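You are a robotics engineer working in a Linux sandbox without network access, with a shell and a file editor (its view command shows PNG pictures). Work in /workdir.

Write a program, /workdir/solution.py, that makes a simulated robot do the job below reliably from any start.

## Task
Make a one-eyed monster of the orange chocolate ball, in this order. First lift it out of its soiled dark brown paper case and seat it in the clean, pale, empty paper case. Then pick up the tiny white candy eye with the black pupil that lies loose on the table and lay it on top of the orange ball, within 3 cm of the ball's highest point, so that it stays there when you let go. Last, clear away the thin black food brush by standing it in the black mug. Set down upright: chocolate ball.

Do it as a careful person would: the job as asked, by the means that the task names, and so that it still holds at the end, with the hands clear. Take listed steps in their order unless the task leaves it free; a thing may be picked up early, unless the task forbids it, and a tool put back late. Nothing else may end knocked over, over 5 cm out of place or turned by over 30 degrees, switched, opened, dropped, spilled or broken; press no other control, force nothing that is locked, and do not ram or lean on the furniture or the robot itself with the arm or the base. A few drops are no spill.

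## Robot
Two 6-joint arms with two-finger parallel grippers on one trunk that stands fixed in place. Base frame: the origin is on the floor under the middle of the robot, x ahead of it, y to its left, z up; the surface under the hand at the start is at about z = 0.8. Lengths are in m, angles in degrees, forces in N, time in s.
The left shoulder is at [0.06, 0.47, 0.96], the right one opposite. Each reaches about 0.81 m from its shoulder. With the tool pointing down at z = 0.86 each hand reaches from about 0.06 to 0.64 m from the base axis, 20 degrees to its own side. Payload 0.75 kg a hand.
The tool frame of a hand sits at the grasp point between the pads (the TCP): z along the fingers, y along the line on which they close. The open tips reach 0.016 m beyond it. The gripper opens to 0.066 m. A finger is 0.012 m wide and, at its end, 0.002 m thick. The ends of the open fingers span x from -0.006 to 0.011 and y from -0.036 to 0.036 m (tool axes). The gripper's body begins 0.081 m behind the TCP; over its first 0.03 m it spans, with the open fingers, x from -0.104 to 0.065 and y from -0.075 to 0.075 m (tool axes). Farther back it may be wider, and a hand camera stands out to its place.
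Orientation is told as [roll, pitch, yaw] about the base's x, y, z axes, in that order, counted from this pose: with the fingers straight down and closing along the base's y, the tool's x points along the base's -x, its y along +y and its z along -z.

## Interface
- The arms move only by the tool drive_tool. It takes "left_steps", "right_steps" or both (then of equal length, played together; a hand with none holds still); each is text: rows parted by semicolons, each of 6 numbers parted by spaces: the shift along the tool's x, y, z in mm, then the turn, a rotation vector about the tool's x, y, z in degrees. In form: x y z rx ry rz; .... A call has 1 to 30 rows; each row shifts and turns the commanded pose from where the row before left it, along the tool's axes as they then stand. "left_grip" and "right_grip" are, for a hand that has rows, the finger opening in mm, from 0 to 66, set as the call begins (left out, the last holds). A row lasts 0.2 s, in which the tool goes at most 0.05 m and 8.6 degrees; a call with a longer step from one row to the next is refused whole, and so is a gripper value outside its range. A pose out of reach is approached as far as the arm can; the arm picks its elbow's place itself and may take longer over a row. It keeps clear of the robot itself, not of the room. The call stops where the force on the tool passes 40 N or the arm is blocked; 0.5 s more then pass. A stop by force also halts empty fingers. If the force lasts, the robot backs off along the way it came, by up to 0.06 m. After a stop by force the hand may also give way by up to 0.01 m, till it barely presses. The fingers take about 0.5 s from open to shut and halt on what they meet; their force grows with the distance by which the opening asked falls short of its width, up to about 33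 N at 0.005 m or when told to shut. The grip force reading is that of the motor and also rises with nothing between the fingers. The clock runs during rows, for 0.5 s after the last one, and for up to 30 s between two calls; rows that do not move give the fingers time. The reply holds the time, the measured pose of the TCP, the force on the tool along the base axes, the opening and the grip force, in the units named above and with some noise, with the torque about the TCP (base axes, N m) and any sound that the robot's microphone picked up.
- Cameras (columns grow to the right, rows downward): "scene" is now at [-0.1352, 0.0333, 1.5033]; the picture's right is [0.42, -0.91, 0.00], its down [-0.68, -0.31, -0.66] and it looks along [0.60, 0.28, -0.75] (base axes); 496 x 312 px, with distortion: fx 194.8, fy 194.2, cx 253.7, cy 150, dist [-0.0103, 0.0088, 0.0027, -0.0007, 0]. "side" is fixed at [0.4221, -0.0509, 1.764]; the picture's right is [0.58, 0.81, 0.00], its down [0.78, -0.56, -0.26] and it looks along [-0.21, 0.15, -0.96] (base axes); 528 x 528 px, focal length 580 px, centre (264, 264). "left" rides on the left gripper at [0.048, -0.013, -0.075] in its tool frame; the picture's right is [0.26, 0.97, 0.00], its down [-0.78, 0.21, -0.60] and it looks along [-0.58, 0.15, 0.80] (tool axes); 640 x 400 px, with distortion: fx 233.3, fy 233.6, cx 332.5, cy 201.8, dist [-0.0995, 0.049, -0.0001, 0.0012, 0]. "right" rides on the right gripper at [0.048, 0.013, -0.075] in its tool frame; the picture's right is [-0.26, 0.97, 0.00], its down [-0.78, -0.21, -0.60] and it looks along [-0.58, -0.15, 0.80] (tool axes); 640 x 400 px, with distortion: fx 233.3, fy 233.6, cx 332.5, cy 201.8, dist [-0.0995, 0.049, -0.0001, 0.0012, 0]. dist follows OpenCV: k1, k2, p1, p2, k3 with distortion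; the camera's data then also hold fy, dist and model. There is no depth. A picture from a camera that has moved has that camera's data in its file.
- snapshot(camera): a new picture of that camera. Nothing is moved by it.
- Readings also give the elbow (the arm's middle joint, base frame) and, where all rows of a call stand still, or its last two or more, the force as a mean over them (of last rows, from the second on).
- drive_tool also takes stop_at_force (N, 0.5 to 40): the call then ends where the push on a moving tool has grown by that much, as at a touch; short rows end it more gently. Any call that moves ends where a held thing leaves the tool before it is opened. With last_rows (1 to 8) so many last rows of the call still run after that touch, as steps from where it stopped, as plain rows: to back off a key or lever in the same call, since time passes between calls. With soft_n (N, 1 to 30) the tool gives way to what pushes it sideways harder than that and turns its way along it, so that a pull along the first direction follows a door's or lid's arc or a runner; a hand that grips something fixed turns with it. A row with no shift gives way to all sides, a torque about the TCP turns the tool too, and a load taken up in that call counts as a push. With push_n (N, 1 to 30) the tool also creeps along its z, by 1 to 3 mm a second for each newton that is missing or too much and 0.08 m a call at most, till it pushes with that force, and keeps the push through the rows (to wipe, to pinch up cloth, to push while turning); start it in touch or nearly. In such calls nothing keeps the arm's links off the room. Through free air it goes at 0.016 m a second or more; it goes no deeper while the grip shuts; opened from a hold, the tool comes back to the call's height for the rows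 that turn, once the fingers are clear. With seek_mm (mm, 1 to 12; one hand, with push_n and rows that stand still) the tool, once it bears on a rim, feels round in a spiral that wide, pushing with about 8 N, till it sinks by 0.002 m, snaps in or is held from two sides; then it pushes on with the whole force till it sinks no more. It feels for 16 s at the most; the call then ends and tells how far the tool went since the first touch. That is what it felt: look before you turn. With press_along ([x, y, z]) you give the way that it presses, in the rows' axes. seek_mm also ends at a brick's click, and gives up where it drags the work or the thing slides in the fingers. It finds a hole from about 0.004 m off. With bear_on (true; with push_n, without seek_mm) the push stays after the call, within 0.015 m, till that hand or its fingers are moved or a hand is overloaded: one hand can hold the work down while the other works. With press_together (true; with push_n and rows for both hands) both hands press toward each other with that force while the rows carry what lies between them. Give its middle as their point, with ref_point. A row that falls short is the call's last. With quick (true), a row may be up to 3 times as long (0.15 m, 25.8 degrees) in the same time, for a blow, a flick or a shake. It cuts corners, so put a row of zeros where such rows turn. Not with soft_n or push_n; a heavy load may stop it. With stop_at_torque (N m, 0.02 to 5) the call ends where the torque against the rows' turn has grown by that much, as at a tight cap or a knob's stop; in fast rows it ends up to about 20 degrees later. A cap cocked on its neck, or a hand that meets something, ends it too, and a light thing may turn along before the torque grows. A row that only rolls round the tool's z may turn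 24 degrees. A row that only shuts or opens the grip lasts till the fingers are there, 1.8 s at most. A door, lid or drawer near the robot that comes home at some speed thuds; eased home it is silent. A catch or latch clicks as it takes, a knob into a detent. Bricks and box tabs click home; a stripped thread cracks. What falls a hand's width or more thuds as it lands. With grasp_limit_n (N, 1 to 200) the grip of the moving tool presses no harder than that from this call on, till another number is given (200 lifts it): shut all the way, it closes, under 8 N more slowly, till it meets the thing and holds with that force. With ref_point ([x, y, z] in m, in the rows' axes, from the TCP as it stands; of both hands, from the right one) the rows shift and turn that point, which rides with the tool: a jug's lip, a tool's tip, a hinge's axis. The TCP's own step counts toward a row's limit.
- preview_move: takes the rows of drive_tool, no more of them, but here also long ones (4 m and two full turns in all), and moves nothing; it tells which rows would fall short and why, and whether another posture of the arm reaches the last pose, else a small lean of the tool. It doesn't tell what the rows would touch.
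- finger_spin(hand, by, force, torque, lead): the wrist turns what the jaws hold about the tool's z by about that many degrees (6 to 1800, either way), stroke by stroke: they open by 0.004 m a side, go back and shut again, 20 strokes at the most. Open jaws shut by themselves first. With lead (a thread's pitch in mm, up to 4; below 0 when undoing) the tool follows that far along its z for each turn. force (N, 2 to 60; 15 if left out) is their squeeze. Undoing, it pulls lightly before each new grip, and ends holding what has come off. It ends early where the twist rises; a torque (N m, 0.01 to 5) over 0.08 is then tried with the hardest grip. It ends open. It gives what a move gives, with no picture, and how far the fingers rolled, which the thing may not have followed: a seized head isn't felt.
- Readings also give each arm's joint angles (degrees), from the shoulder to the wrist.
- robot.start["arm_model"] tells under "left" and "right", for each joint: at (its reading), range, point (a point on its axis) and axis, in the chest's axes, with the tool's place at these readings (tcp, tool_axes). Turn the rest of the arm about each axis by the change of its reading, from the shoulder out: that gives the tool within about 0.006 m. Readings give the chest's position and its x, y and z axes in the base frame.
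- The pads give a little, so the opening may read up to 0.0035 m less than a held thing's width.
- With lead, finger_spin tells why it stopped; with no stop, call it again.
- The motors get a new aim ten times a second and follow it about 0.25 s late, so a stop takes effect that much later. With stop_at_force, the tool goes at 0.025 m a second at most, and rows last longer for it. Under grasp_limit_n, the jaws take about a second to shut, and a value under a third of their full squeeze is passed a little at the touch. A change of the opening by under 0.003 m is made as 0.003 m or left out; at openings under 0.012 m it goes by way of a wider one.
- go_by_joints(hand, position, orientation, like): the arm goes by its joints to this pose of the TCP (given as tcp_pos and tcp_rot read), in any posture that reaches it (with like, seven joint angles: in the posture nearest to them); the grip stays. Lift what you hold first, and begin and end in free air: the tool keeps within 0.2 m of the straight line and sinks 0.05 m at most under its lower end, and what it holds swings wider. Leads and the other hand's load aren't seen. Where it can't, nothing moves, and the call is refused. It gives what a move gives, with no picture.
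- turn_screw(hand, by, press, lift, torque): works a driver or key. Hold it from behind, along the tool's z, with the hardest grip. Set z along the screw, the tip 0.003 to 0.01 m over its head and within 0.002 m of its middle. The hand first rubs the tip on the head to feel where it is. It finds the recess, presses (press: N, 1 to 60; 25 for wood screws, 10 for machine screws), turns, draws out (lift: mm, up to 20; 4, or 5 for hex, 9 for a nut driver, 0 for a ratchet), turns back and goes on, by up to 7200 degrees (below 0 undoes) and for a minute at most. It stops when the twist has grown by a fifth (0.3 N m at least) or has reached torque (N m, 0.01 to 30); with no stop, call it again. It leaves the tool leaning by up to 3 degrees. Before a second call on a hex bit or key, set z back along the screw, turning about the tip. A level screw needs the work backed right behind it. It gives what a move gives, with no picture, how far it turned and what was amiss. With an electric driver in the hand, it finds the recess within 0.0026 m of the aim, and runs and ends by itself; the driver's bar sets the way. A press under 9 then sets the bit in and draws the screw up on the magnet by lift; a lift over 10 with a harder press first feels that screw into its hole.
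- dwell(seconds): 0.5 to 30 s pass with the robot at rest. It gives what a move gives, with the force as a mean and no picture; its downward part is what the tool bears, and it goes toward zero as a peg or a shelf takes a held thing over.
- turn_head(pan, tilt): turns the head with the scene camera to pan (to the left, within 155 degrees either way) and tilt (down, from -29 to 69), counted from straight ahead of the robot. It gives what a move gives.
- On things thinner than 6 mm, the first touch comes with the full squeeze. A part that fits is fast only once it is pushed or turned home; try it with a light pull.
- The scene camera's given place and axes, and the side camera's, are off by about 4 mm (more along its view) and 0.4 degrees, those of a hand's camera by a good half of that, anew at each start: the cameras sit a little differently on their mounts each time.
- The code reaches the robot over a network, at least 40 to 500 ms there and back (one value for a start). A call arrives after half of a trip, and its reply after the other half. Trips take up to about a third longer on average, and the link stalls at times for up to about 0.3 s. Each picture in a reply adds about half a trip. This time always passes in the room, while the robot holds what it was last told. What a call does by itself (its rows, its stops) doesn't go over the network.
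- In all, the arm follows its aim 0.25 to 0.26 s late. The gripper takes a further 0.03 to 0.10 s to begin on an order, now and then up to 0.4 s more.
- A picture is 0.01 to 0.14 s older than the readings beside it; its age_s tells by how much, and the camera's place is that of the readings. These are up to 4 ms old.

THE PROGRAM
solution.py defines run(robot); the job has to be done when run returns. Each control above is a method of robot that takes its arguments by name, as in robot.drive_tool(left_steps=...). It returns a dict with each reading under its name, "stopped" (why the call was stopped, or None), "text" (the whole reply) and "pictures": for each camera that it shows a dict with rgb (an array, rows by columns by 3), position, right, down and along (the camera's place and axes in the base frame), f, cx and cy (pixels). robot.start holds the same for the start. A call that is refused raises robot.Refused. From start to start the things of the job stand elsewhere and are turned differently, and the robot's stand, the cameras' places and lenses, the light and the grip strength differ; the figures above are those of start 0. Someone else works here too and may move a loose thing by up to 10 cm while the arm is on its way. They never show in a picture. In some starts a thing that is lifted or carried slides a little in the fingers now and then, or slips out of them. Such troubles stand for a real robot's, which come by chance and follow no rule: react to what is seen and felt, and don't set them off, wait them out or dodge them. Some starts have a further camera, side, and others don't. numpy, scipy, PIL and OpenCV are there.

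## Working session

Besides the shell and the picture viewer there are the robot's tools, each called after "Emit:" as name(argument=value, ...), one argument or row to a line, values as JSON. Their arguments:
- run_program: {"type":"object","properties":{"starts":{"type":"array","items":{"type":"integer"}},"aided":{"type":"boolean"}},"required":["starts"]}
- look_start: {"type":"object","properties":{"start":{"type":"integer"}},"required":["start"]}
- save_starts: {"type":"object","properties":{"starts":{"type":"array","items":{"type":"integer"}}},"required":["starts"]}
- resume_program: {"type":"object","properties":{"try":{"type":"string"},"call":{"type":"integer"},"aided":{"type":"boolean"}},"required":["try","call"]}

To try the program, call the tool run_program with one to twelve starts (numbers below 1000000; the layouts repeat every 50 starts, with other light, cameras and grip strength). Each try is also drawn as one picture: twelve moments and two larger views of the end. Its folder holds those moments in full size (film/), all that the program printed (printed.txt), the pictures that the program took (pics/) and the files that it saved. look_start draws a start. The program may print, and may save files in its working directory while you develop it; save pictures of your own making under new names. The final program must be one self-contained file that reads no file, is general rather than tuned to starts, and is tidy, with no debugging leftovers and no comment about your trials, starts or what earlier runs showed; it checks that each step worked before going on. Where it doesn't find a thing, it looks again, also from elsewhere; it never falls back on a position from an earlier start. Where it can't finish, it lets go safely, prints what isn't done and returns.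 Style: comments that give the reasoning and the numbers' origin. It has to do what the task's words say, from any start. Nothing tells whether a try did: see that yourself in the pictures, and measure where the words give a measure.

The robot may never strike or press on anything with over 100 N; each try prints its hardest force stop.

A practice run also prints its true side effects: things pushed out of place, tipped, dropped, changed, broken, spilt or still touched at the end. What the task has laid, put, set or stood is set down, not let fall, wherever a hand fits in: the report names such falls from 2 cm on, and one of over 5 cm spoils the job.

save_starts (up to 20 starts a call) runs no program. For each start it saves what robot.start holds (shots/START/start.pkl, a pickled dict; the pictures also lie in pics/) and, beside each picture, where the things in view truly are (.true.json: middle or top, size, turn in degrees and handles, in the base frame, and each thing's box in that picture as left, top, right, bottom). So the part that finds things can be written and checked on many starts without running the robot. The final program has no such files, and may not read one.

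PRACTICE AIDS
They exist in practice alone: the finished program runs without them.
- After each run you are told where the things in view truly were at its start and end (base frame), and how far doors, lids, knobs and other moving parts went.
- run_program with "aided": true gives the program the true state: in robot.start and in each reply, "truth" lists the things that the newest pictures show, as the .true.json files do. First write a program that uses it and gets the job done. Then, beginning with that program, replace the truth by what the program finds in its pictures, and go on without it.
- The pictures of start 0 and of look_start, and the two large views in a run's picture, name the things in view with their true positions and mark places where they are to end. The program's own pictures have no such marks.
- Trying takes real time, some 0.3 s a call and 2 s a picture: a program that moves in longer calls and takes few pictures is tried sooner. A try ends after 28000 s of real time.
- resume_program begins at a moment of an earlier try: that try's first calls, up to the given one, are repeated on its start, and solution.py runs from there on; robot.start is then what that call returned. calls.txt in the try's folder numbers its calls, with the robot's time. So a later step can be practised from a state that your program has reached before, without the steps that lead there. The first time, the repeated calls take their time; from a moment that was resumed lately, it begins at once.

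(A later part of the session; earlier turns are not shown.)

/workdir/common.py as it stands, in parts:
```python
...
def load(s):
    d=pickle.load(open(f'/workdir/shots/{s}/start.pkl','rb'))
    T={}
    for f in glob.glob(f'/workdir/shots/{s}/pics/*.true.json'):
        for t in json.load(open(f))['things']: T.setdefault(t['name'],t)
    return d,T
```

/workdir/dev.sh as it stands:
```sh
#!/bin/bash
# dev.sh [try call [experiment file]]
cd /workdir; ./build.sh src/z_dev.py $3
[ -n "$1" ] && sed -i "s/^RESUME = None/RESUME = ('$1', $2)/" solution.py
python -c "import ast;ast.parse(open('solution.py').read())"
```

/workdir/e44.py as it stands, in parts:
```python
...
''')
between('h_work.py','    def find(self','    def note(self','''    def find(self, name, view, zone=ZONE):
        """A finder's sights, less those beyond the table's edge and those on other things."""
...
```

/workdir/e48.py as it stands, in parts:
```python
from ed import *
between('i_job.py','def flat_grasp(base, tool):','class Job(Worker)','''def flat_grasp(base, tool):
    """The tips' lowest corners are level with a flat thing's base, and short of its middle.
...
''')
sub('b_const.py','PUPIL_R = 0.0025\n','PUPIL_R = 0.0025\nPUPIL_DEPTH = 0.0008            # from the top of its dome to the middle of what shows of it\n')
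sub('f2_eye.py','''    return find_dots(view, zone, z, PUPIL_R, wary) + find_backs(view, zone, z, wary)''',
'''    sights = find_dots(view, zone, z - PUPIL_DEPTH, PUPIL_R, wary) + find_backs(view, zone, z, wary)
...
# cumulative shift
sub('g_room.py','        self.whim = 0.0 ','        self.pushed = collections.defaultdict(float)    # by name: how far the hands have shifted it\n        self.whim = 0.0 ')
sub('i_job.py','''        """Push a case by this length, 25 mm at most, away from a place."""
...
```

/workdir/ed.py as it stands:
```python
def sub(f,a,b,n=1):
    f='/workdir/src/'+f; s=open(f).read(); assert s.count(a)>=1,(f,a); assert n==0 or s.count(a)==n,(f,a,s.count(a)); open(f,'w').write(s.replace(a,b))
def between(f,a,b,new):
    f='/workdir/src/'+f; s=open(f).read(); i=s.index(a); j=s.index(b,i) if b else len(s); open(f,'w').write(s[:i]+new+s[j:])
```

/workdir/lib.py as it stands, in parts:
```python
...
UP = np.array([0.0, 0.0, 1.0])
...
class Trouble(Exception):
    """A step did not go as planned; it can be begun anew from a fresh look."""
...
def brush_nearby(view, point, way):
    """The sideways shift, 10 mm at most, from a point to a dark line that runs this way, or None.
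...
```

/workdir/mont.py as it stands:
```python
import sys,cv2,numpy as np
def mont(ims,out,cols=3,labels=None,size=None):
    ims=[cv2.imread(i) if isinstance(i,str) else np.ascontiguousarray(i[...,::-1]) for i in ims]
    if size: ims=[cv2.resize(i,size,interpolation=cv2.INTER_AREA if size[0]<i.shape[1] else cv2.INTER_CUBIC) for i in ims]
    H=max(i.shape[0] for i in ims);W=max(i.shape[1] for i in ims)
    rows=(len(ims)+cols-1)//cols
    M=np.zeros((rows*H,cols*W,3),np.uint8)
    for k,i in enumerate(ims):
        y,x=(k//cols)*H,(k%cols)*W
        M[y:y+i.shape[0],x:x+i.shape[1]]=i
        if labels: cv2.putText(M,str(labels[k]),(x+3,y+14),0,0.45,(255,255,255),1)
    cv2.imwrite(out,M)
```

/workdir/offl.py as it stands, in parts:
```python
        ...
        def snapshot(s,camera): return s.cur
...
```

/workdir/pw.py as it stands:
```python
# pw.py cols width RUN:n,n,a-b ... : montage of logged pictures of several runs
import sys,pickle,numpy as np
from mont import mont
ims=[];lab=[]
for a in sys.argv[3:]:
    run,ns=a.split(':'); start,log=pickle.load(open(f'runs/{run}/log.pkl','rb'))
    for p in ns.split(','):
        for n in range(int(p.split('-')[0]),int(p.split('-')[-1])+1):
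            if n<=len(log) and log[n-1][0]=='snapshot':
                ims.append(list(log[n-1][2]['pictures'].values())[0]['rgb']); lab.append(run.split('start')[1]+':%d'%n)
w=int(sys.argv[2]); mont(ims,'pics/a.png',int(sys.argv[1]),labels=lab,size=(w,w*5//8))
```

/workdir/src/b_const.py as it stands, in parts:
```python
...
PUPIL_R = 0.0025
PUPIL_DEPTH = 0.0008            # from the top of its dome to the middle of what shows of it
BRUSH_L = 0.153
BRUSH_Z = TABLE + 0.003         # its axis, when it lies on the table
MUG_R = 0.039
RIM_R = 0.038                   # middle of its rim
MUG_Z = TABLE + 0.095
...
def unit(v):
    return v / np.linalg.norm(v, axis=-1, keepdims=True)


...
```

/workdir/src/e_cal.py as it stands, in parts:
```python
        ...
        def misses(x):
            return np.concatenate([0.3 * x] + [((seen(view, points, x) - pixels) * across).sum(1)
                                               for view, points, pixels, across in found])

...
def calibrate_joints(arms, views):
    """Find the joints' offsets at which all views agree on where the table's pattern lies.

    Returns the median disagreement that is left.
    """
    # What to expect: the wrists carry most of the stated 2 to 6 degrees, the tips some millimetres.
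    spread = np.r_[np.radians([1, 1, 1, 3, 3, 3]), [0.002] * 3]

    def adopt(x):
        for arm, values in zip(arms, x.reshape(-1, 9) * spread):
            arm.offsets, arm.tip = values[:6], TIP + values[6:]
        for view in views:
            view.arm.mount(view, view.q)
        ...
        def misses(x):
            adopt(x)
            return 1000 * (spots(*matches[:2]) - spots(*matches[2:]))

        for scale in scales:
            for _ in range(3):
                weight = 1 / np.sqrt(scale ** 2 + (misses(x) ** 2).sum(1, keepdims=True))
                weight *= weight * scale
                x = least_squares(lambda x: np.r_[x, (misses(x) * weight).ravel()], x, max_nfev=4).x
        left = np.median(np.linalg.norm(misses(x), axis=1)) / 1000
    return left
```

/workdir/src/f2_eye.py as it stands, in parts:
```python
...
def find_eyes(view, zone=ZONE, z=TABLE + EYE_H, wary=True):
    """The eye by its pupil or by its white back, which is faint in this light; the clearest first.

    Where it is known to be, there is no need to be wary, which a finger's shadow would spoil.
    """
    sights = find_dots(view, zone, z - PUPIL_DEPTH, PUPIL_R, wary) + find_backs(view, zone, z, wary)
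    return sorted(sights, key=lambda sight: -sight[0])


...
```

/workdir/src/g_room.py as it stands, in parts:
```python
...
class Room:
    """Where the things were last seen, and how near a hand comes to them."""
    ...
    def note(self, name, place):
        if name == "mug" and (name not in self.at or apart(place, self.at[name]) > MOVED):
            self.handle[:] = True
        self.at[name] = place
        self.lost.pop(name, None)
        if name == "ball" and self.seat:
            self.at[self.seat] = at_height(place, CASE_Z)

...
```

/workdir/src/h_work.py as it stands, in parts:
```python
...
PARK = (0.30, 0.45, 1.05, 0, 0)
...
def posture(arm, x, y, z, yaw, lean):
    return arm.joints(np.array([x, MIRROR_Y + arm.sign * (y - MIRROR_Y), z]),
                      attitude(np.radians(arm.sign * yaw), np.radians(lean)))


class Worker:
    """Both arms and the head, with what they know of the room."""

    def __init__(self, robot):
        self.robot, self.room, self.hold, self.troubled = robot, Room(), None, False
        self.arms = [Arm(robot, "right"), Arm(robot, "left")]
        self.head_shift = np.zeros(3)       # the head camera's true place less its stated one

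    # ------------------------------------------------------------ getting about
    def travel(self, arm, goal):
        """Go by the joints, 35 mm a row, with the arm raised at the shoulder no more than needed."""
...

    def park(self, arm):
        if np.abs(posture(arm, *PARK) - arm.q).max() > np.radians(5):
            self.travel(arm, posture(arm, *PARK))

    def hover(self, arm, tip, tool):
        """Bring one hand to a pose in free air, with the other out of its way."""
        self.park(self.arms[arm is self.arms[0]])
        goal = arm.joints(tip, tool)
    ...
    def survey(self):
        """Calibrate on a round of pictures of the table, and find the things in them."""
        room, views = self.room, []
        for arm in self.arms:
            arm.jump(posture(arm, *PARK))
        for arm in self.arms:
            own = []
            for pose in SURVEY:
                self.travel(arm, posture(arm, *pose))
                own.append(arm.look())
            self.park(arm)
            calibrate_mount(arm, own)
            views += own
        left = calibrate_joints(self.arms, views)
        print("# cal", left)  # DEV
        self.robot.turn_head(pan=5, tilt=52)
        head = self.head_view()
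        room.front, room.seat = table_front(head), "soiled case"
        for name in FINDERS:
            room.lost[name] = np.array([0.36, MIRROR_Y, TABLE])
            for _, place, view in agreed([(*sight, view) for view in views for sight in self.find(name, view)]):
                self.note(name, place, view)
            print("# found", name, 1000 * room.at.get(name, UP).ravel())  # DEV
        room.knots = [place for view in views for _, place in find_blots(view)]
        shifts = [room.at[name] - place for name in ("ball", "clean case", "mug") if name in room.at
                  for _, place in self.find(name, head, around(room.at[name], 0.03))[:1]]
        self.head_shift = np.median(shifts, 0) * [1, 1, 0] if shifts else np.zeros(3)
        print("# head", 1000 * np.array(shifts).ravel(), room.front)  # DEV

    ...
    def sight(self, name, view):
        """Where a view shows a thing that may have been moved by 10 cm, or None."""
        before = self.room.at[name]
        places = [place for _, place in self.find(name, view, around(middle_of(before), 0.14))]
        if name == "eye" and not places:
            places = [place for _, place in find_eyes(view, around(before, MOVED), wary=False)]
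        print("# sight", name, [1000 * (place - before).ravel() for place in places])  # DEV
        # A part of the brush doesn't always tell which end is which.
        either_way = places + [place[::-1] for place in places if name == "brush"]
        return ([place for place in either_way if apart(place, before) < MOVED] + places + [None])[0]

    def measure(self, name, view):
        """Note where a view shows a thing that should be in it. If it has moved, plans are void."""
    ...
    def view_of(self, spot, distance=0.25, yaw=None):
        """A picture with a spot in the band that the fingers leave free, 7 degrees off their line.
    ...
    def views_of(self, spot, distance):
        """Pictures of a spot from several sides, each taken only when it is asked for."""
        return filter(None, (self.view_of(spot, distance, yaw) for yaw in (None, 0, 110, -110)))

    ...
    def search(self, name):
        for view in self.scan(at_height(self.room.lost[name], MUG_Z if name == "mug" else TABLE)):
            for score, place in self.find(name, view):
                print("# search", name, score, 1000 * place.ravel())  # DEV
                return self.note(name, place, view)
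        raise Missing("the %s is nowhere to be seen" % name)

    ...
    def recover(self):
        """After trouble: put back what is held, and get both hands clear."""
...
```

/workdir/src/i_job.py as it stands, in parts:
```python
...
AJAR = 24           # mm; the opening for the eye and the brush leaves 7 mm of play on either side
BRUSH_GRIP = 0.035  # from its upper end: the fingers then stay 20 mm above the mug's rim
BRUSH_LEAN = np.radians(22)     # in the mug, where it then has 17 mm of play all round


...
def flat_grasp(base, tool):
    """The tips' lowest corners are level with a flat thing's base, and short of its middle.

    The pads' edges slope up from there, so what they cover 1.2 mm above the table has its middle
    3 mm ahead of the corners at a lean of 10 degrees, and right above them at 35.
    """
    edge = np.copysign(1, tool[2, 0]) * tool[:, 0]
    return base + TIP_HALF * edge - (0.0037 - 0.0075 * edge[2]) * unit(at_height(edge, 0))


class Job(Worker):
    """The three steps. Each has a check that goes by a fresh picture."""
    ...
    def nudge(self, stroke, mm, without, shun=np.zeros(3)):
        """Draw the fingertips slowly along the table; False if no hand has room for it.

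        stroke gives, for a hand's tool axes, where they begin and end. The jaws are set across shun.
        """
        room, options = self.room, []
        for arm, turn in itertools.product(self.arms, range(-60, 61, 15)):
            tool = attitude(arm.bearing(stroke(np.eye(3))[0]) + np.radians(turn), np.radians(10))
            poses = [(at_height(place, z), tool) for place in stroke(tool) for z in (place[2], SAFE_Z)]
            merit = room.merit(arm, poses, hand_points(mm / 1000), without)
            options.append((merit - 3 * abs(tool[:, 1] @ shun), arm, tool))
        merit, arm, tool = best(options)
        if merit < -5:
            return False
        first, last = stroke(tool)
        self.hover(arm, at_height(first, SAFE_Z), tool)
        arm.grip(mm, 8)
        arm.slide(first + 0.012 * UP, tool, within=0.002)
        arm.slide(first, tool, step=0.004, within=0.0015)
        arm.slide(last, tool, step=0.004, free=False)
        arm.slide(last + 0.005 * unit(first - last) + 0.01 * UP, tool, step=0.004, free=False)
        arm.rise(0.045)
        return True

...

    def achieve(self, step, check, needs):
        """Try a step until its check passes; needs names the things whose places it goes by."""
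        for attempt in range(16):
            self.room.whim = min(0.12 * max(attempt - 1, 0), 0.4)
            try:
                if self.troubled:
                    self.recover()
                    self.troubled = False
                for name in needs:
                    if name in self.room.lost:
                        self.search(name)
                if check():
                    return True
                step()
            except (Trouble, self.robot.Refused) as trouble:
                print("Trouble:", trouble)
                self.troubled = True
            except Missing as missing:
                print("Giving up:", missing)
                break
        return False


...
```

Emit:
run_program(
  starts=[2,6,9,10],
  aided=true,
)

```text
start 2: the program ran to its end; ended at 651 s after 384 calls; force stops 0; side effects: none; picture: runs/021_start2/film.png
truly, at the start (base frame, m): chocolate bomb middle [0.48, -0.09, 0.833], turned -90.0 degrees; paper case middle [0.472, 0.062, 0.814], turned 48.0 degrees; candy eye middle [0.359, -0.075, 0.802], turned 108.0 degrees; food brush middle [0.388, 0.076, 0.803], turned -91.0 degrees; mug middle [0.443, 0.227, 0.847], turned -153.0 degrees; soiled paper case middle [0.48, -0.09, 0.814], turned -90.0 degrees
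truly, at the end (base frame, m): chocolate bomb middle [0.49, 0.078, 0.833], turned -71.0 degrees; paper case middle [0.488, 0.076, 0.814], turned 46.0 degrees; candy eye middle [0.488, 0.083, 0.867], turned 20.0 degrees; food brush middle [0.473, 0.249, 0.875], turned -132.0 degrees; mug middle [0.443, 0.227, 0.847], turned -153.0 degrees; round piping nozzle middle [0.572, -0.394, 0.814], turned -4.0 degrees; round-tip piping bag middle [0.569, -0.488, 0.82]; soiled paper case middle [0.48, -0.09, 0.814], turned -90.0 degrees; remote off button middle [0.616, 0.57, 0.815], slid to -0.0 (shut 0.0, open 0.002); candle remote middle [0.63, 0.57, 0.807], turned -90.0 degrees; grass piping nozzle middle [0.651, -0.394, 0.814], turned -177.0 degrees; remote on button middle [0.651, 0.57, 0.815], slid to -0.0 (shut 0.0, open 0.002); left table drawer middle [0.521, 0.37, 0.683], slid to 0.0 (shut 0.0, open 0.36); right table drawer middle [0.521, -0.27, 0.683], slid to 0.0 (shut 0.0, open 0.36)
truly, parts that move: right table drawer slides from 0 (shut) to 360 (open) mm: 0 at the start, 0 to 0 on the way, 0 at the end; left table drawer slides from 0 (shut) to 360 (open) mm: 0 at the start, 0 to 0 on the way, 0 at the end; remote on button slides from 0 (shut) to 2 (open) mm: -0 at the start, -0 to -0 on the way, -0 at the end; remote off button slides from 0 (shut) to 2 (open) mm: -0 at the start, -0 to -0 on the way, -0 at the end; string lights switch slides from -12 (shut) to 0 (open) mm: -0 at the start, -0 to -0 on the way, -0 at the end
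 88 Trouble: TEST drop
132 Trouble: the right arm was stopped: stopped in row 3 (right hand): the held thing left the tool; the commanded pose is now the measured one
181 Trouble: the eye isn't where it was
212 Trouble: the eye isn't where it was
247 Trouble: TEST drop
301 Trouble: TEST drop

start 6: the program ran to its end; ended at 664 s after 338 calls; force stops 0; side effects: none; picture: runs/021_start6/film.png
truly, at the start (base frame, m): chocolate bomb middle [0.48, -0.04, 0.833], turned -90.0 degrees; paper case middle [0.448, 0.076, 0.814], turned -179.0 degrees; candy eye middle [0.316, 0.109, 0.802], turned 76.0 degrees; food brush middle [0.354, 0.205, 0.803], turned -91.0 degrees; mug middle [0.478, 0.257, 0.847], turned -74.0 degrees; round-tip piping bag middle [0.569, -0.438, 0.82]; teaspoon middle [0.63, -0.62, 0.807], turned 0.0 degrees; soiled paper case middle [0.48, -0.04, 0.814], turned -90.0 degrees; grass-tip piping bag middle [0.652, -0.438, 0.821]; round piping nozzle middle [0.572, -0.344, 0.814], turned -4.0 degrees; left eye of the bomb middle [0.705, 0.11, 0.866], turned -79.0 degrees
truly, at the end (base frame, m): chocolate bomb middle [0.451, 0.079, 0.833], turned -82.0 degrees; paper case middle [0.449, 0.076, 0.814], turned -180.0 degrees; candy eye middle [0.452, 0.078, 0.867], turned -116.0 degrees; food brush middle [0.475, 0.286, 0.869], turned 79.0 degrees; mug middle [0.478, 0.257, 0.847], turned -74.0 degrees; round piping nozzle middle [0.572, -0.344, 0.814], turned -4.0 degrees; round-tip piping bag middle [0.569, -0.438, 0.82]; grass piping nozzle middle [0.651, -0.344, 0.814], turned -177.0 degrees; soiled paper case middle [0.48, -0.04, 0.814], turned -90.0 degrees; grass-tip piping bag middle [0.652,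 -0.438, 0.821]; remote off button middle [0.616, 0.62, 0.815], slid to -0.0 (shut 0.0, open 0.002); left table drawer middle [0.521, 0.42, 0.683], slid to 0.0 (shut 0.0, open 0.36)
truly, parts that move: remote off button slides from 0 (shut) to 2 (open) mm: -0 at the start, -0 to -0 on the way, -0 at the end; left table drawer slides from 0 (shut) to 360 (open) mm: 0 at the start, 0 to 0 on the way, 0 at the end; right table drawer slides from 0 (shut) to 360 (open) mm: 0 at the start, 0 to 0 on the way, 0 at the end; remote on button slides from 0 (shut) to 2 (open) mm: -0 at the start, -0 to -0 on the way, -0 at the end
 89 Trouble: TEST drop
122 Trouble: TEST drop
165 Trouble: the eye may have stood on its edge
182 Trouble: the eye may have stood on its edge
210 Trouble: TEST drop
250 Trouble: TEST drop

start 9: the program ran to its end; ended at 587 s after 327 calls; force stops 0; side effects: none; picture: runs/021_start9/film.png
truly, at the start (base frame, m): chocolate bomb middle [0.43, -0.09, 0.833], turned -90.0 degrees; paper case middle [0.407, 0.074, 0.814], turned -72.0 degrees; candy eye middle [0.244, -0.076, 0.802], turned -97.0 degrees; food brush middle [0.293, 0.12, 0.803], turned -127.0 degrees; mug middle [0.331, 0.291, 0.847], turned 86.0 degrees; soiled paper case middle [0.43, -0.09, 0.814], turned -90.0 degrees; left eye of the bomb middle [0.655, 0.06, 0.866], turned -79.0 degrees
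truly, at the end (base frame, m): chocolate bomb middle [0.413, 0.083, 0.833], turned -77.0 degrees; paper case middle [0.414, 0.085, 0.814], turned -71.0 degrees; candy eye middle [0.409, 0.085, 0.867], turned 20.0 degrees; food brush middle [0.33, 0.285, 0.869], turned 85.0 degrees; mug middle [0.331, 0.291, 0.847], turned 86.0 degrees; round piping nozzle middle [0.522, -0.394, 0.814], turned -4.0 degrees; round-tip piping bag middle [0.519, -0.488, 0.82]; soiled paper case middle [0.43, -0.09, 0.814], turned -90.0 degrees; remote off button middle [0.566, 0.57, 0.815], slid to -0.0 (shut 0.0, open 0.002); grass piping nozzle middle [0.601, -0.394, 0.814], turned -177.0 degrees; candle remote middle [0.58, 0.57, 0.807], turned -90.0 degrees; grass-tip piping bag middle [0.602, -0.488, 0.821]; remote on button middle [0.601, 0.57, 0.815], slid to -0.0 (shut 0.0, open 0.002); right table drawer middle [0.471, -0.27, 0.683], slid to 0.0 (shut 0.0, open 0.36); left table drawer middle [0.471, 0.37, 0.683], slid to 0.0 (shut 0.0, open 0.36); sponge middle [0.545, 0.72, 0.816]
truly, parts that move: right table drawer slides from 0 (shut) to 360 (open) mm: 0 at the start, 0 to 0 on the way, 0 at the end; left table drawer slides from 0 (shut) to 360 (open) mm: 0 at the start, 0 to 0 on the way, 0 at the end; remote off button slides from 0 (shut) to 2 (open) mm: -0 at the start, -0 to -0 on the way, -0 at the end; remote on button slides from 0 (shut) to 2 (open) mm: -0 at the start, -0 to -0 on the way, -0 at the end; string lights switch slides from -12 (shut) to 0 (open) mm: -0 at the start, -0 to -0 on the way, -0 at the end
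 87 Trouble: TEST drop
126 Trouble: TEST drop
163 Trouble: TEST drop
217 Trouble: TEST drop

start 10: the program ran to its end; ended at 547 s after 265 calls; force stops 0; side effects: none; picture: runs/021_start10/film.png
truly, at the start (base frame, m): chocolate bomb middle [0.43, -0.09, 0.833], turned -90.0 degrees; paper case middle [0.427, 0.068, 0.814], turned -154.0 degrees; candy eye middle [0.273, 0.009, 0.802], turned 160.0 degrees; food brush middle [0.269, 0.141, 0.803], turned 131.0 degrees; mug middle [0.356, 0.293, 0.847], turned -178.0 degrees; soiled paper case middle [0.43, -0.09, 0.814], turned -90.0 degrees; skeleton hand ornament middle [0.648, 0.218, 0.821], turned -90.0 degrees; left eye of the bomb middle [0.655, 0.06, 0.866], turned -79.0 degrees; left table drawer middle [0.471, 0.37, 0.683], slid to 0.0 (shut 0.0, open 0.36); chocolate bomb with eyes middle [0.661, 0.053, 0.833], turned -90.0 degrees
truly, at the end (base frame, m): chocolate bomb middle [0.464, 0.068, 0.833], turned -76.0 degrees; paper case middle [0.463, 0.067, 0.814], turned -150.0 degrees; candy eye middle [0.434, 0.105, 0.805], turned 61.0 degrees; food brush middle [0.269, 0.141, 0.803], turned 131.0 degrees; mug middle [0.356, 0.293, 0.847], turned -178.0 degrees; round piping nozzle middle [0.522, -0.394, 0.814], turned -4.0 degrees; round-tip piping bag middle [0.519, -0.488, 0.82]; soiled paper case middle [0.437, -0.114, 0.814], turned -89.0 degrees; grass piping nozzle middle [0.601, -0.394, 0.814], turned -177.0 degrees; candle remote middle [0.58, 0.57, 0.807], turned -90.0 degrees; grass-tip piping bag middle [0.602, -0.488, 0.821]; right table drawer middle [0.471, -0.27, 0.683], slid to 0.0 (shut 0.0, open 0.36); left table drawer middle [0.471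, 0.37, 0.683], slid to 0.0 (shut 0.0, open 0.36); sponge middle [0.545, 0.72, 0.816]
truly, parts that move: left table drawer slides from 0 (shut) to 360 (open) mm: 0 at the start, 0 to 0 on the way, 0 at the end; right table drawer slides from 0 (shut) to 360 (open) mm: 0 at the start, 0 to 0 on the way, 0 at the end; remote off button slides from 0 (shut) to 2 (open) mm: -0 at the start, -0 to -0 on the way, -0 at the end; remote on button slides from 0 (shut) to 2 (open) mm: -0 at the start, -0 to -0 on the way, -0 at the end; string lights switch slides from -12 (shut) to 0 (open) mm: -0 at the start, -0 to -0 on the way, -0 at the end
 90 Trouble: TEST drop
131 Trouble: TEST drop
261 Giving up: the eye is nowhere to be seen
261 Not done: place_eye
```

```bash
cd /workdir && python -W ignore ev.py 021_start2 88 250 | sed 's/[0-9]* eye on ball[^|]*| //g'; echo; python -W ignore ev.py 021_start10 125 300 b | sed 's/[0-9]* eye on ball[^|]*| //g'; grep -h "eye miss" runs/021*/out.txt | sed 's/np.float..//g' | cut -c1-110 | awk '{$1=$1};1' | head -0; python -W ignore - <<'EOF'
import pickle,numpy as np,cv2,re
from mont import mont
ims=[];lab=[]
run='021_start2'
start,log=pickle.load(open('runs/%s/log.pkl'%run,'rb'))
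L=open('runs/%s/out.txt'%run).read().split('\n')
last=None
for l in L:
    if 'eye miss' in l: last=int(l.split()[0])
    if 'grip eye' in l:
        name,kw,r=log[last-1]; p=r['pictures'][kw['camera']]['rgb']
        ims.append(p[115:205,277:387]); lab.append('%d %s %s'%(last,kw['camera'],l.split()[4][:6]))
mont(ims,'pics/a.png',4,labels=lab,size=(330,270))
EOF
```

```text
88 Trouble: TEST drop | 103 search eye [0.52 [444 19 803 ]] | 103 plan eye right 29 0.11 | 111 sight eye [[ 0.18 -0.4 0. ]] | 114 sight eye [[ 0.82 1.59 -0. ]] | 122 eye miss [ 2.48 0.16 -1.43] 802 [0.46 0.66] | 129 eye miss [ 0.34 1.72 -0.19] 802 [0.31 0.66] | 130 EYE [438, 20, 802, 0] d[53, 117] | 131 grip eye 0.00 7.7 | 132 EYE [435, 14, 802, 0] d[60, 113] | 132 Trouble: the right arm was stopped: stopped in row 3 right hand: the h | 147 search eye [0.47 [437 16 803 ]] | 147 plan eye right 35 0.51 | 154 sight eye [[ 0.27 -0.24 -0. ]] | 157 sight eye [[2.05 1.59 0. ]] | 167 eye miss [ 3.47 0.35 -2.43] 802 [0.46 0.52] | 177 eye miss [ 0.44 -0.9 -0.31] 802 [0.49 0.51] | 179 grip eye 0.00 14 | 181 Trouble: the eye isn't where it was | 193 search eye [0.42 [434 17 803 ]] | 193 plan eye right 29 0.57 | 200 sight eye [[ 0.18 -0.13 -0. ]] | 203 sight eye [[0.12 1.63 0. ]] | 209 eye miss [ 1.54 -0.4 -0.89] 802 [0.53 0.57] | 210 EYE [422, -2, 802, 0] d[81, 105] | 210 grip eye 0.00 2.2 | 212 Trouble: the eye isn't where it was | 224 search eye [0.53 [423 -0.51 803 ]] | 224 plan eye left 10 1.12 | 232 sight eye [[ 1.84 -2.45 -0. ]] | 235 sight eye [[ 0.83 -0.44 -0. ]] | 242 eye miss [ 0.84 -0.43 -0.15] 801 [0.43 0.57] | 244 grip eye 0.00 7.1 | 245 EYE [452, 15, 867, 2] d[50, 108] | 246 EYE [447, 26, 802, 180] d[43, 120] | 247 Trouble: TEST drop

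126 eye miss [-0.25 1.33 0.04] 798 [0.49 0.52] | 128 grip eye 0.00 8.1 | 129 EYE [405, 86, 877, 3] d[43, 177] | 130 EYE [434, 105, 805, 103] d[37, 195] | 131 Trouble: TEST drop | 182 blots [0.16 [412 -71]] | 184 search eye [0.22 [613 81 804 ]] | 191 blots [0.16 [503 181]] | 201 blots [0.28 [502 176]] | 221 blots [0.18 [517 88] 0.15 [504 50]] | 225 blots [0.19 [513 12] 0.18 [501 48 ] 0.15 [515 81]] | 233 CASE [462, 67, 814, 0] | 237 blots [0.15 [413 -65]] | 251 SOILED [437, -114, 814, 0] | 261 Giving up: the eye is nowhere to be seen
```

View /workdir/pics/a.png

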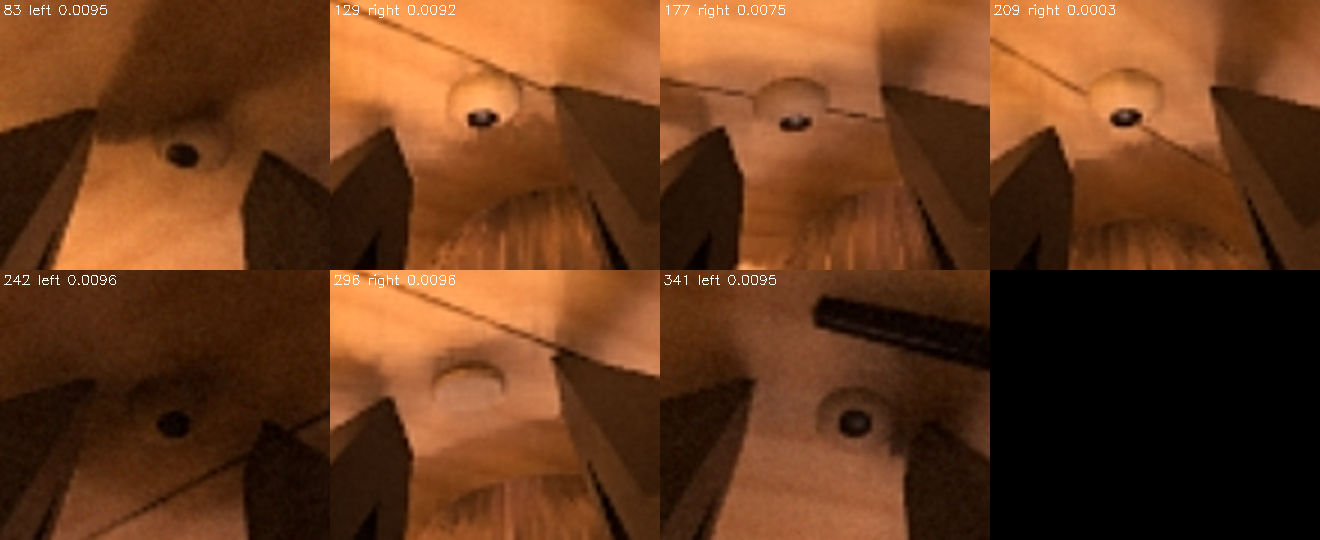

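```bash
cd /workdir && cat > e49.py <<'EOF'
from ed import *
sub('b_const.py','PUPIL_DEPTH = 0.0008            # from the top of its dome to the middle of what shows of it\n','')
sub('f2_eye.py','z - PUPIL_DEPTH','z')
sub('i_job.py','(0.0037 - 0.0075 * edge[2])','(0.0032 - 0.0048 * edge[2])')
sub('i_job.py','''so what they cover 1.2 mm above the table has its middle
    3 mm ahead of the corners at a lean of 10 degrees, and right above them at 35.''','''so what they cover 1 mm above the table has its middle
    2.4 mm ahead of the corners at a lean of 10 degrees, and 0.5 mm at 35.''')
EOF
python e49.py && ./dev.sh && for d in runs/01[5-9]*; do grep -h -m1 "plan eye" $d/out.txt | awk '{printf "%s%d ", substr($5,1,1), $6+0.5}'; done; echo; for d in runs/01[5-9]*; do grep -h -m1 "plan ball" $d/out.txt | awk '{printf "%s%d ", substr($5,1,1), $6+0.5}'; done; echo; for r in 016_start14 016_start16 016_start21; do echo $r; grep -E "Trouble|sight brush|mug contrast|sight mug|search|in mug" runs/$r/out.txt | sed 's/array//g' | cut -c1-130 | grep -B3 -A2 -E "Trouble|in mug"; done
```

```text
l20 l10 l10 l20 l15 l10 l10 l10 l20 r15 l10 l10 r20 l15 r20 r15 l10 l25 l20 l10 r20 l15 l20 l10 l25 l15 l10 l20 l10 l10 
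r35 r30 r30 r30 r25 r35 r15 r25 r30 r15 l25 l25 r15 r15 r30 r10 r15 r30 r30 l25 r30 r25 r30 l25 r30 r25 l30 r35 r35 r25 
016_start14
 68 # mug contrast 0.9267735308255529
 92 # sight mug [([0., 0., 0.])]
 96 # sight brush []
 96 Trouble: the brush isn't where it was
101 # search brush [287.86 134.4  800.  ] [(np.float64(0.13700000000000012), ([219.09, 102.43, 803.  , 357.03, 168.62, 803.  ]))]
103 # sight mug [([1., 0., 0.])]
106 # sight brush []
106 Trouble: the brush isn't where it was
111 # search brush [288.06 135.53 800.  ] [(np.float64(0.13700000000000012), ([219.71, 102.49, 803.  , 357.61, 168.78, 803.  ]))]
113 # sight mug [([0., 0., 0.])]
--
139 # sight mug [([-4., -2.,  0.])]
139 # mug contrast 0.8847904796677377
143 # sight mug [([-1.,  0.,  0.])]
143 # brush in mug 0.66643494
016_start16
 91 # sight brush [([-0.24, -0.63,  0.  , -0.89, -0.95,  0.  ])]
 92 # sight mug [([ 83., -99.,   0.])]
 92 # mug contrast nan
 92 Trouble: the mug isn't where it was
 97 # search mug [484. 252. 895.] []
 99 # search mug [520. 180. 895.] []
--
131 # sight mug []
131 # mug contrast 0.9136954681938518
135 # sight mug [([1., 0., 0.])]
135 # brush in mug 0.48512262
016_start21
112 # sight mug []
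112 # mug contrast 0.8488888025113982
116 # sight mug [([0., 1., 0.])]
116 # brush in mug 0.23262703
118 # sight mug [([ 0., -1.,  0.])]
118 # brush in mug 0.5234672
```

```bash
cd /workdir && cat src/f4_brush.py && python -W ignore pw.py 3 440 016_start14:96,106,116 016_start16:92 016_start21:116,118 && python - <<'EOF'
import pickle
start,log=pickle.load(open('/workdir/runs/016_start16/log.pkl','rb'))
last=None
for n,(name,kw,r) in enumerate(log):
    for t in r.get('truth',[]):
        if t['name']=='mug' and t['centre'][:2]!=last: last=t['centre'][:2]; print(n+1,last)
EOF
```

```text
# ---------------------------------------------------------------- finding the brush

def trace_brush(view, point, way):
    """Follow a dark line on the table from a point on it, both ways.

    Returns (length seen, [bristle end, handle end]), or None if it can't be the brush.
    """
    along, across = np.arange(-0.17, 0.17, 0.001), np.arange(-0.009, 0.0091, 0.0005)
    for reach in (0.025, 0.06, 0.17):
        side = np.cross(UP, way)
        strip = point + along[:, None, None] * way + across[:, None] * side
        grey = uniform_filter1d(view.sample(view.grey, strip), 3, axis=0)
        shown = view.shows(strip)
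        # A finger may hide the table on one side.
        ground = np.where(shown[:, ::36], np.c_[grey[:, :5].mean(1), grey[:, -5:].mean(1)], 999).min(1)
        open_table = shown[:, 10:27].all(1) & (0.3 * view.wood() < ground) & (ground < 999)
        dark = np.maximum(0.92 - grey / ground[:, None], 0) * shown
        width = dark.sum(1) * 0.5   # mm of black: 4 at the brush's waist, 1 at its point
        runs = label(binary_closing(open_table & (width > 0.7), np.ones(7)))[0]
        run = np.nonzero(runs == np.bincount(runs[150:190], np.minimum(runs[150:190], 1)).argmax())[0]
        fit = run[(np.abs(along[run]) < reach) & open_table[run] & (width[run] > 0.7)]
        if len(fit) < 20:
            return None
        centres = dark[fit] ** 2 @ across / (dark[fit] ** 2).sum(1)
        line = least_squares(lambda x: 1000 * (x[0] + x[1] * along[fit] - centres), [0, 0],
                             loss="cauchy", f_scale=0.5)
        point, way = point + side * line.x[0], unit(way + side * line.x[1])
    length, waist = along[run[-1]] - along[run[0]], np.percentile(width[run], 75)
    # The lace's threads are thinner, bent, and swell by 2 mm wherever others cross them.
    swell = np.percentile(np.abs(np.diff(width[run[::4]])), 85)
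    if not (0.062 < length < BRUSH_L + 0.015 and 2.4 < waist < 7 and swell < 0.8
            and np.percentile(np.abs(line.fun), 80) < 0.6):
        return None
    # An end is the brush's own if bare table follows it; else it is hidden or over the edge.
    own = [open_table[max(run[0] - 6, 0):run[0]].all(), open_table[run[-1]:run[-1] + 6].all()]
    if not any(own) or (all(own) and length < BRUSH_L - 0.025):
        return None
    middle = np.mean(np.array([along[run[0]] + BRUSH_L / 2, along[run[-1]] - BRUSH_L / 2])[own])
    # Near the bristles it has half the width of its waist, near the other end over 0.8 of it.
    stout = np.where(own, [width[run[8:25]].mean() / waist, width[run[-25:-8]].mean() / waist], 0.7)
    ends = point + np.outer(middle + np.array([-0.5, 0.5]) * BRUSH_L, way)
    return length, ends[np.argsort(stout)]


def find_brushes(view, zone=ZONE):
    """Thin, straight, black things on the table as (length seen, both ends), the longest first."""
    step = 0.002
    grid = level_grid(zone, BRUSH_Z, step)
    plan, valid = view.plan(blur(view.grey, 1.0), grid)
    plan, cells = plan * valid, np.indices(plan.shape).astype(np.float32)
    best, ways = np.zeros_like(plan), np.zeros(plan.shape + (3,))
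    for way in circle(72)[:36]:
        # A line is darker than the table 8 mm to both sides of it, over 44 mm of its length.
        shift = np.float32([-way[1], way[0]])[:, None, None] * 0.008 / step
        ground = np.minimum(*(cv2.remap(plan, *(cells + sign * shift)[::-1], cv2.INTER_LINEAR)
                              for sign in (-1, 1)))
        dark = np.clip(1 - plan / (ground + 1), -0.3, 1) * valid * (ground > 0.3 * view.wood())
        kernel = cv2.line(np.zeros((23, 23), np.float32), np.int32(11.5 - 11 * way[1::-1]),
                          np.int32(11.5 + 11 * way[1::-1]), 1)
        score = cv2.filter2D(dark, -1, kernel / kernel.sum())
        ways[score > best], best = way, np.maximum(score, best)
    traced = [trace_brush(view, grid[r, c], ways[r, c]) for r, c in peaks(best, 0.3, 15)[:6]]
    return sorted(filter(None, traced), key=lambda brush: -brush[0])


def brush_nearby(view, point, way):
    """The sideways shift, 10 mm at most, from a point to a dark line that runs this way, or None.

    This serves when the fingers hide too much of the table for the brush to be traced.
    """
    side = np.cross(UP, way)
    shifts = np.arange(-0.01, 0.0101, 0.0005)[:, None] * side
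    points = point + shifts[:, None] + np.linspace(-0.02, 0.02, 21)[:, None] * way
    dark = uniform_filter1d(np.percentile(view.darkness(points, 0.005 * side), 60, axis=1), 5)
    print("# brush nearby", dark.max(), 1000 * shifts[dark.argmax()])  # DEV
    return shifts[dark.argmax()] if dark.max() > 0.25 else None


def standing_brush(view, mug):
    """How dark, against its two sides, the darkest line is that leads from a mug's floor to its rim."""
    feet = level_grid(np.repeat(mug[:2], 2) + [-0.033, 0.034, -0.033, 0.034], MUG_FLOOR, 0.003).reshape(-1, 3)
    feet = feet[np.linalg.norm((feet - mug)[:, :2], axis=1) < 0.034, None]
    rests = mug + (RIM_R - 0.003) * circle(120)[:, None, None]
    points = feet + (rests - feet) * np.linspace(0.1, 0.85, 14)[:, None]
    aside = 0.005 * unit(np.cross(rests - feet, rests - view.place))
    # Only what shows well inside the mouth counts: the rim's own edge is a dark line too.
    rays = points - view.place
    inside = np.linalg.norm(view.place + rays * (MUG_Z - view.place[2]) / rays[..., 2:] - mug, axis=-1) < 0.032
    # The part that sticks out may show against the mug's handle, so it merely has to be black.
    upper = rests + unit(rests - feet) * np.linspace(0.005, 0.025, 5)[:, None]
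    black = np.median(view.sample(view.grey, upper), -1) < 0.3 * view.wood()
    across = np.sum((feet - mug) * (rests - mug), -1)[..., 0] < 0
    return np.max(across * black * np.median(view.darkness(points, aside) * inside, -1))


def table_front(view):
    """The x of the table's front edge, where the dark floor gives way to the wood."""
    grid = level_grid((ZONE[0] - 0.04, 0.36, -0.2, 0.3), TABLE, 0.002)
    light = np.percentile(view.sample(view.grey, grid), 60, axis=1)
    return grid[2 + np.argmax(light[4:] - light[:-4]), 0, 0]


1 [0.413, 0.336]
```

View /workdir/pics/a.png

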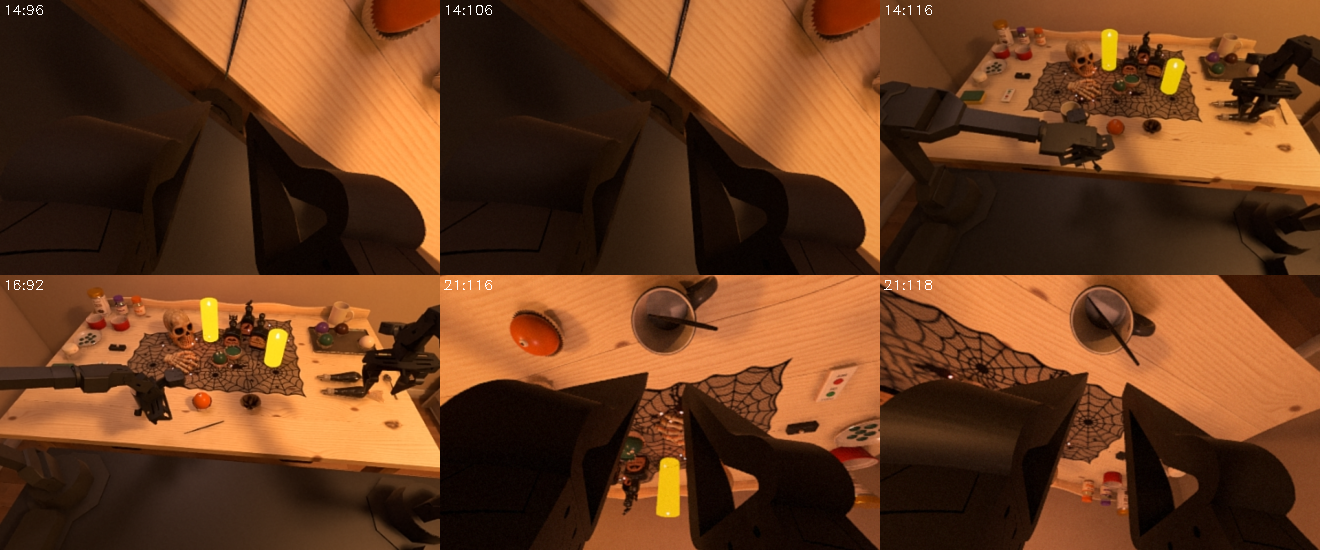

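```bash
cd /workdir && python -W ignore - <<'EOF'
import glob,pickle,numpy as np
for d in sorted(glob.glob('runs/*_start*')):
    try: start,log=pickle.load(open(d+'/log.pkl','rb'))
    except Exception as e: continue
    m=0;at=0
    for n,(name,kw,r) in enumerate(log):
        if isinstance(r,dict):
            for t in r.get('truth',[]):
                if t['name']=='chocolate bomb' and t['centre'][0]<0.6 and t['tilt']>m: 
                    if t['tilt']>20>=m: at=n+1
                    m=t['tilt']
    if m>12: print(d,m,at)
EOF
```

```text
runs/012_start1 177 96
runs/012_start3 132 53
```

```bash
cd /workdir && python -W ignore - <<'EOF'
import pickle
for d,a,b in (('012_start3',44,55),('012_start1',92,97)):
    start,log=pickle.load(open('runs/'+d+'/log.pkl','rb'))
    for n in range(a,b):
        name,kw,r=log[n-1]
        if not isinstance(r,dict): continue
        t=[t for t in r.get('truth',[]) if t['name']=='chocolate bomb' and t['centre'][0]<0.6]
        print(d[4:],n,name[:5],kw.get('grasp_limit_n',''),r['right_opening'],r['right_finger_force'],r['right_tcp_pos'],t and (t[0]['centre'],t[0]['tilt']),(r['stopped'] or '')[-90:-45])
EOF
```

```text
Traceback (most recent call last):
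  File "<stdin>", line 8, in <module>
KeyError: 'right_opening'
```

```bash
cd /workdir && python -W ignore - <<'EOF'
import pickle
for d,a,b in (('012_start3',46,55),('012_start1',93,97)):
    start,log=pickle.load(open('runs/'+d+'/log.pkl','rb'))
    for n in range(a,b):
        name,kw,r=log[n-1]
        if not isinstance(r,dict) or 'right_opening' not in r: continue
        t=[t for t in r.get('truth',[]) if t['name']=='chocolate bomb' and t['centre'][0]<0.6]
        print(d[4:],n,name[:5],kw.get('grasp_limit_n',''),r['right_opening'],r['right_finger_force'],r['right_tcp_pos'],t and (t[0]['centre'],t[0]['tilt']),(r['stopped'] or '')[-90:-45])
EOF
```

```text
start3 46 drive  0.066 0.1 [0.4305, -0.0898, 0.8416] ([0.43, -0.09, 0.833], 0) 
start3 48 drive  0.066 0.0 [0.4306, -0.0897, 0.8414] ([0.43, -0.09, 0.833], 0) 
start3 49 drive 10 0.0625 10.1 [0.431, -0.0898, 0.8415] ([0.431, -0.091, 0.833], 0) 
start3 50 drive  0.0625 9.8 [0.4309, -0.0898, 0.8416] ([0.431, -0.091, 0.833], 0) 
start3 51 drive  0.0625 9.8 [0.4293, -0.0929, 0.8833] ([0.429, -0.094, 0.875], 0) 
start3 53 drive  0.0343 0.1 [0.403, 0.0606, 0.8812] ([0.458, -0.072, 0.832], 132)  22 (right hand): the held thing left the too
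start3 54 drive  0.0065 0.0 [0.403, 0.0605, 0.881] ([0.473, -0.128, 0.832], 41) 
start1 93 drive 200 0.0627 7.8 [0.4837, -0.1057, 0.8416] ([0.48, -0.093, 0.833], 0) 
start1 94 drive  0.0627 8.3 [0.4837, -0.1058, 0.8416] ([0.48, -0.093, 0.833], 0) 
start1 95 drive  0.0627 8.0 [0.4815, -0.1066, 0.8842] ([0.479, -0.095, 0.876], 1) 
start1 96 drive  0.0627 8.3 [0.2916, -0.3506, 1.0656] ([0.291, -0.35, 1.055], 35) 
```

```bash
cd /workdir && cat > e50.py <<'EOF'
from ed import *
sub('h_work.py','''        print("# sight", name,''','''        if name == "brush" and not places and any(      # with neither end in sight it can't be traced
                brush_nearby(view, first + BRUSH_GRIP * unit(last - first), unit(last - first)) is not None
                for first, last in (before, before[::-1])):
            places = [before]
        print("# sight", name,''')
sub('i_job.py','''BRUSH_GRIP = 0.035  # from its upper end: the fingers then stay 20 mm above the mug's rim
''','')
sub('b_const.py','''MUG_R = 0.039
''','''BRUSH_GRIP = 0.035              # from its upper end: the fingers then stay 20 mm above the mug's rim
MUG_R = 0.039
''')
between('i_job.py','    def achieve(self, step, check, needs):',None,'''    def achieve(self, step, check, needs=(), attempts=16):
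        """Try a step until its check passes; needs names the things whose places it goes by."""
        for attempt in range(attempts + 1):
            self.room.whim = min(0.12 * max(attempt - 1, 0), 0.4)
            try:
                if self.troubled:
                    self.recover()
                    self.troubled = False
                for name in needs:
                    if name in self.room.lost:
                        self.search(name)
                if check():
                    return True
                if attempt < attempts:
                    step()
            except (Trouble, self.robot.Refused) as trouble:
                print("Trouble:", trouble)
                self.troubled = True
            except Missing as missing:
                print("Giving up:", missing)
                break
        return False


def run(robot):
    job = Job(robot)
    steps = {"seating the ball in the clean case": (job.move_ball, job.ball_is_seated, ("mug", "ball", "clean case")),
             "laying the eye on the ball": (job.place_eye, job.eye_is_on_ball, ("mug", "ball")),
             "standing the brush in the mug": (job.stow_brush, job.brush_is_in_mug, ("mug", "brush"))}
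    undone = list(steps)
    if job.achieve(job.survey, lambda: job.surveyed, attempts=3):
        while undone and job.achieve(*steps[undone[0]]):
            del undone[0]
    # The eye lies loose on a ball that may rock, so it gets one more look when all else is over.
    if not undone and not job.achieve(*steps["laying the eye on the ball"]):
        undone = ["laying the eye on the ball"]
    if not job.achieve(job.recover, job.hands_are_clear, attempts=3):
        job.release_all()
        undone.append("getting the hands clear")
    print("Not done: " + "; ".join(undone) if undone else "All done.")
    robot.snapshot(camera="scene")  # DEV
''')
EOF
grep -n "needs\|room.at\[\"brush\"\]\|room.at\[\"mug\"\]" src/i_job.py | head -20
```

```text
351:        mug = self.measure("mug", self.view_of(room.at["mug"]))
358:            ends = room.at["brush"][::order]
365:                merit = min(merit, self.plan_standing(arm, (ends - tip) @ pick, room.at["mug"])[0])
373:        ends = self.inspect(arm, "brush", grasp(room.at["brush"][::order], pick, 0.015), pick, AJAR)[::order]
402:        for view in self.views_of(room.at["mug"], 0.22):
408:        room.lost["brush"] = room.at["mug"]
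413:    def achieve(self, step, check, needs):
414:        """Try a step until its check passes; needs names the things whose places it goes by."""
421:                for name in needs:
```

```bash
cd /workdir && grep -h "# cal" runs/01[5-9]*/out.txt runs/02*/out.txt | awk '{printf "%.2f\n", $4*1000}' | sort -n | uniq | tr '\n' ' '; cat >> e50.py <<'EOF'
sub('i_job.py','''        job.release_all()
''','')
sub('i_job.py','''            except (Trouble, self.robot.Refused) as trouble:''','''            except (Trouble, self.robot.Refused, ValueError) as trouble:    # the last from a failed fit''')
sub('i_job.py','''        room, options = self.room, []
        mug = self.measure("mug", self.view_of(room.at["mug"]))
''','''        room, options = self.room, []
        for view in itertools.islice(self.views_of(room.at["mug"], 0.25), 1):
            self.measure("mug", view)
        mug = room.at["mug"]
''')
sub('h_work.py','''        self.robot, self.room, self.hold, self.troubled = robot, Room(), None, False
''','''        self.robot, self.room, self.hold = robot, Room(), None
        self.surveyed = self.troubled = False
''')
sub('h_work.py','''    def park(self, arm):
        if np.abs(posture(arm, *PARK) - arm.q).max() > np.radians(5):
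            self.travel(arm, posture(arm, *PARK))
''','''    def park(self, arm):
        if not parked(arm):
            self.travel(arm, posture(arm, *PARK))

    def hands_are_clear(self):
        return not self.hold and all(map(parked, self.arms))
''')
sub('h_work.py','''class Worker:''','''def parked(arm):
    return np.abs(posture(arm, *PARK) - arm.q).max() < np.radians(5)


class Worker:''')
sub('h_work.py','''        print("# head", ''','''        self.surveyed = True
        print("# head", ''')
sub('g_room.py','''        if name == "ball" and self.seat:''','''        if name == "mug" and "standing brush" in self.at:
            self.at["standing brush"] = place + 0.04 * UP
        if name == "ball" and self.seat:''')
EOF
python e50.py && ./dev.sh && echo built
```

```text
0.49 0.53 0.55 0.56 0.57 0.58 0.59 0.60 0.62 0.63 0.64 0.66 0.67 0.68 0.69 0.70 0.71 0.72 0.74 0.77 0.82 0.86 built
```

```bash
cd /workdir && python - <<'EOF'
from ed import *
sub('e_cal.py','''    """Find the joints' offsets at which all views agree on where the table's pattern lies.

    Returns the median disagreement that is left.
    """''','''    """Find the joints' offsets at which all views agree on where the table's pattern lies."""''')
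sub('e_cal.py','''        left = np.median(np.linalg.norm(misses(x), axis=1)) / 1000
    return left
''','''    left = np.median(np.linalg.norm(misses(x), axis=1))
    print("# cal", left)  # DEV
    if left > 2:    # mm; a pixel covers about one
        raise Trouble("the pictures of the table don't agree")
''')
sub('h_work.py','''        left = calibrate_joints(self.arms, views)
        print("# cal", left)  # DEV
''','''        calibrate_joints(self.arms, views)
''')
EOF
./dev.sh && echo built && tail -30 src/e_cal.py | head -24 | tail -8
```

```text
built
            adopt(x)
            return 1000 * (spots(*matches[:2]) - spots(*matches[2:]))

        for scale in scales:
            for _ in range(3):
                weight = 1 / np.sqrt(scale ** 2 + (misses(x) ** 2).sum(1, keepdims=True))
                weight *= weight * scale
                x = least_squares(lambda x: np.r_[x, (misses(x) * weight).ravel()], x, max_nfev=4).x
```

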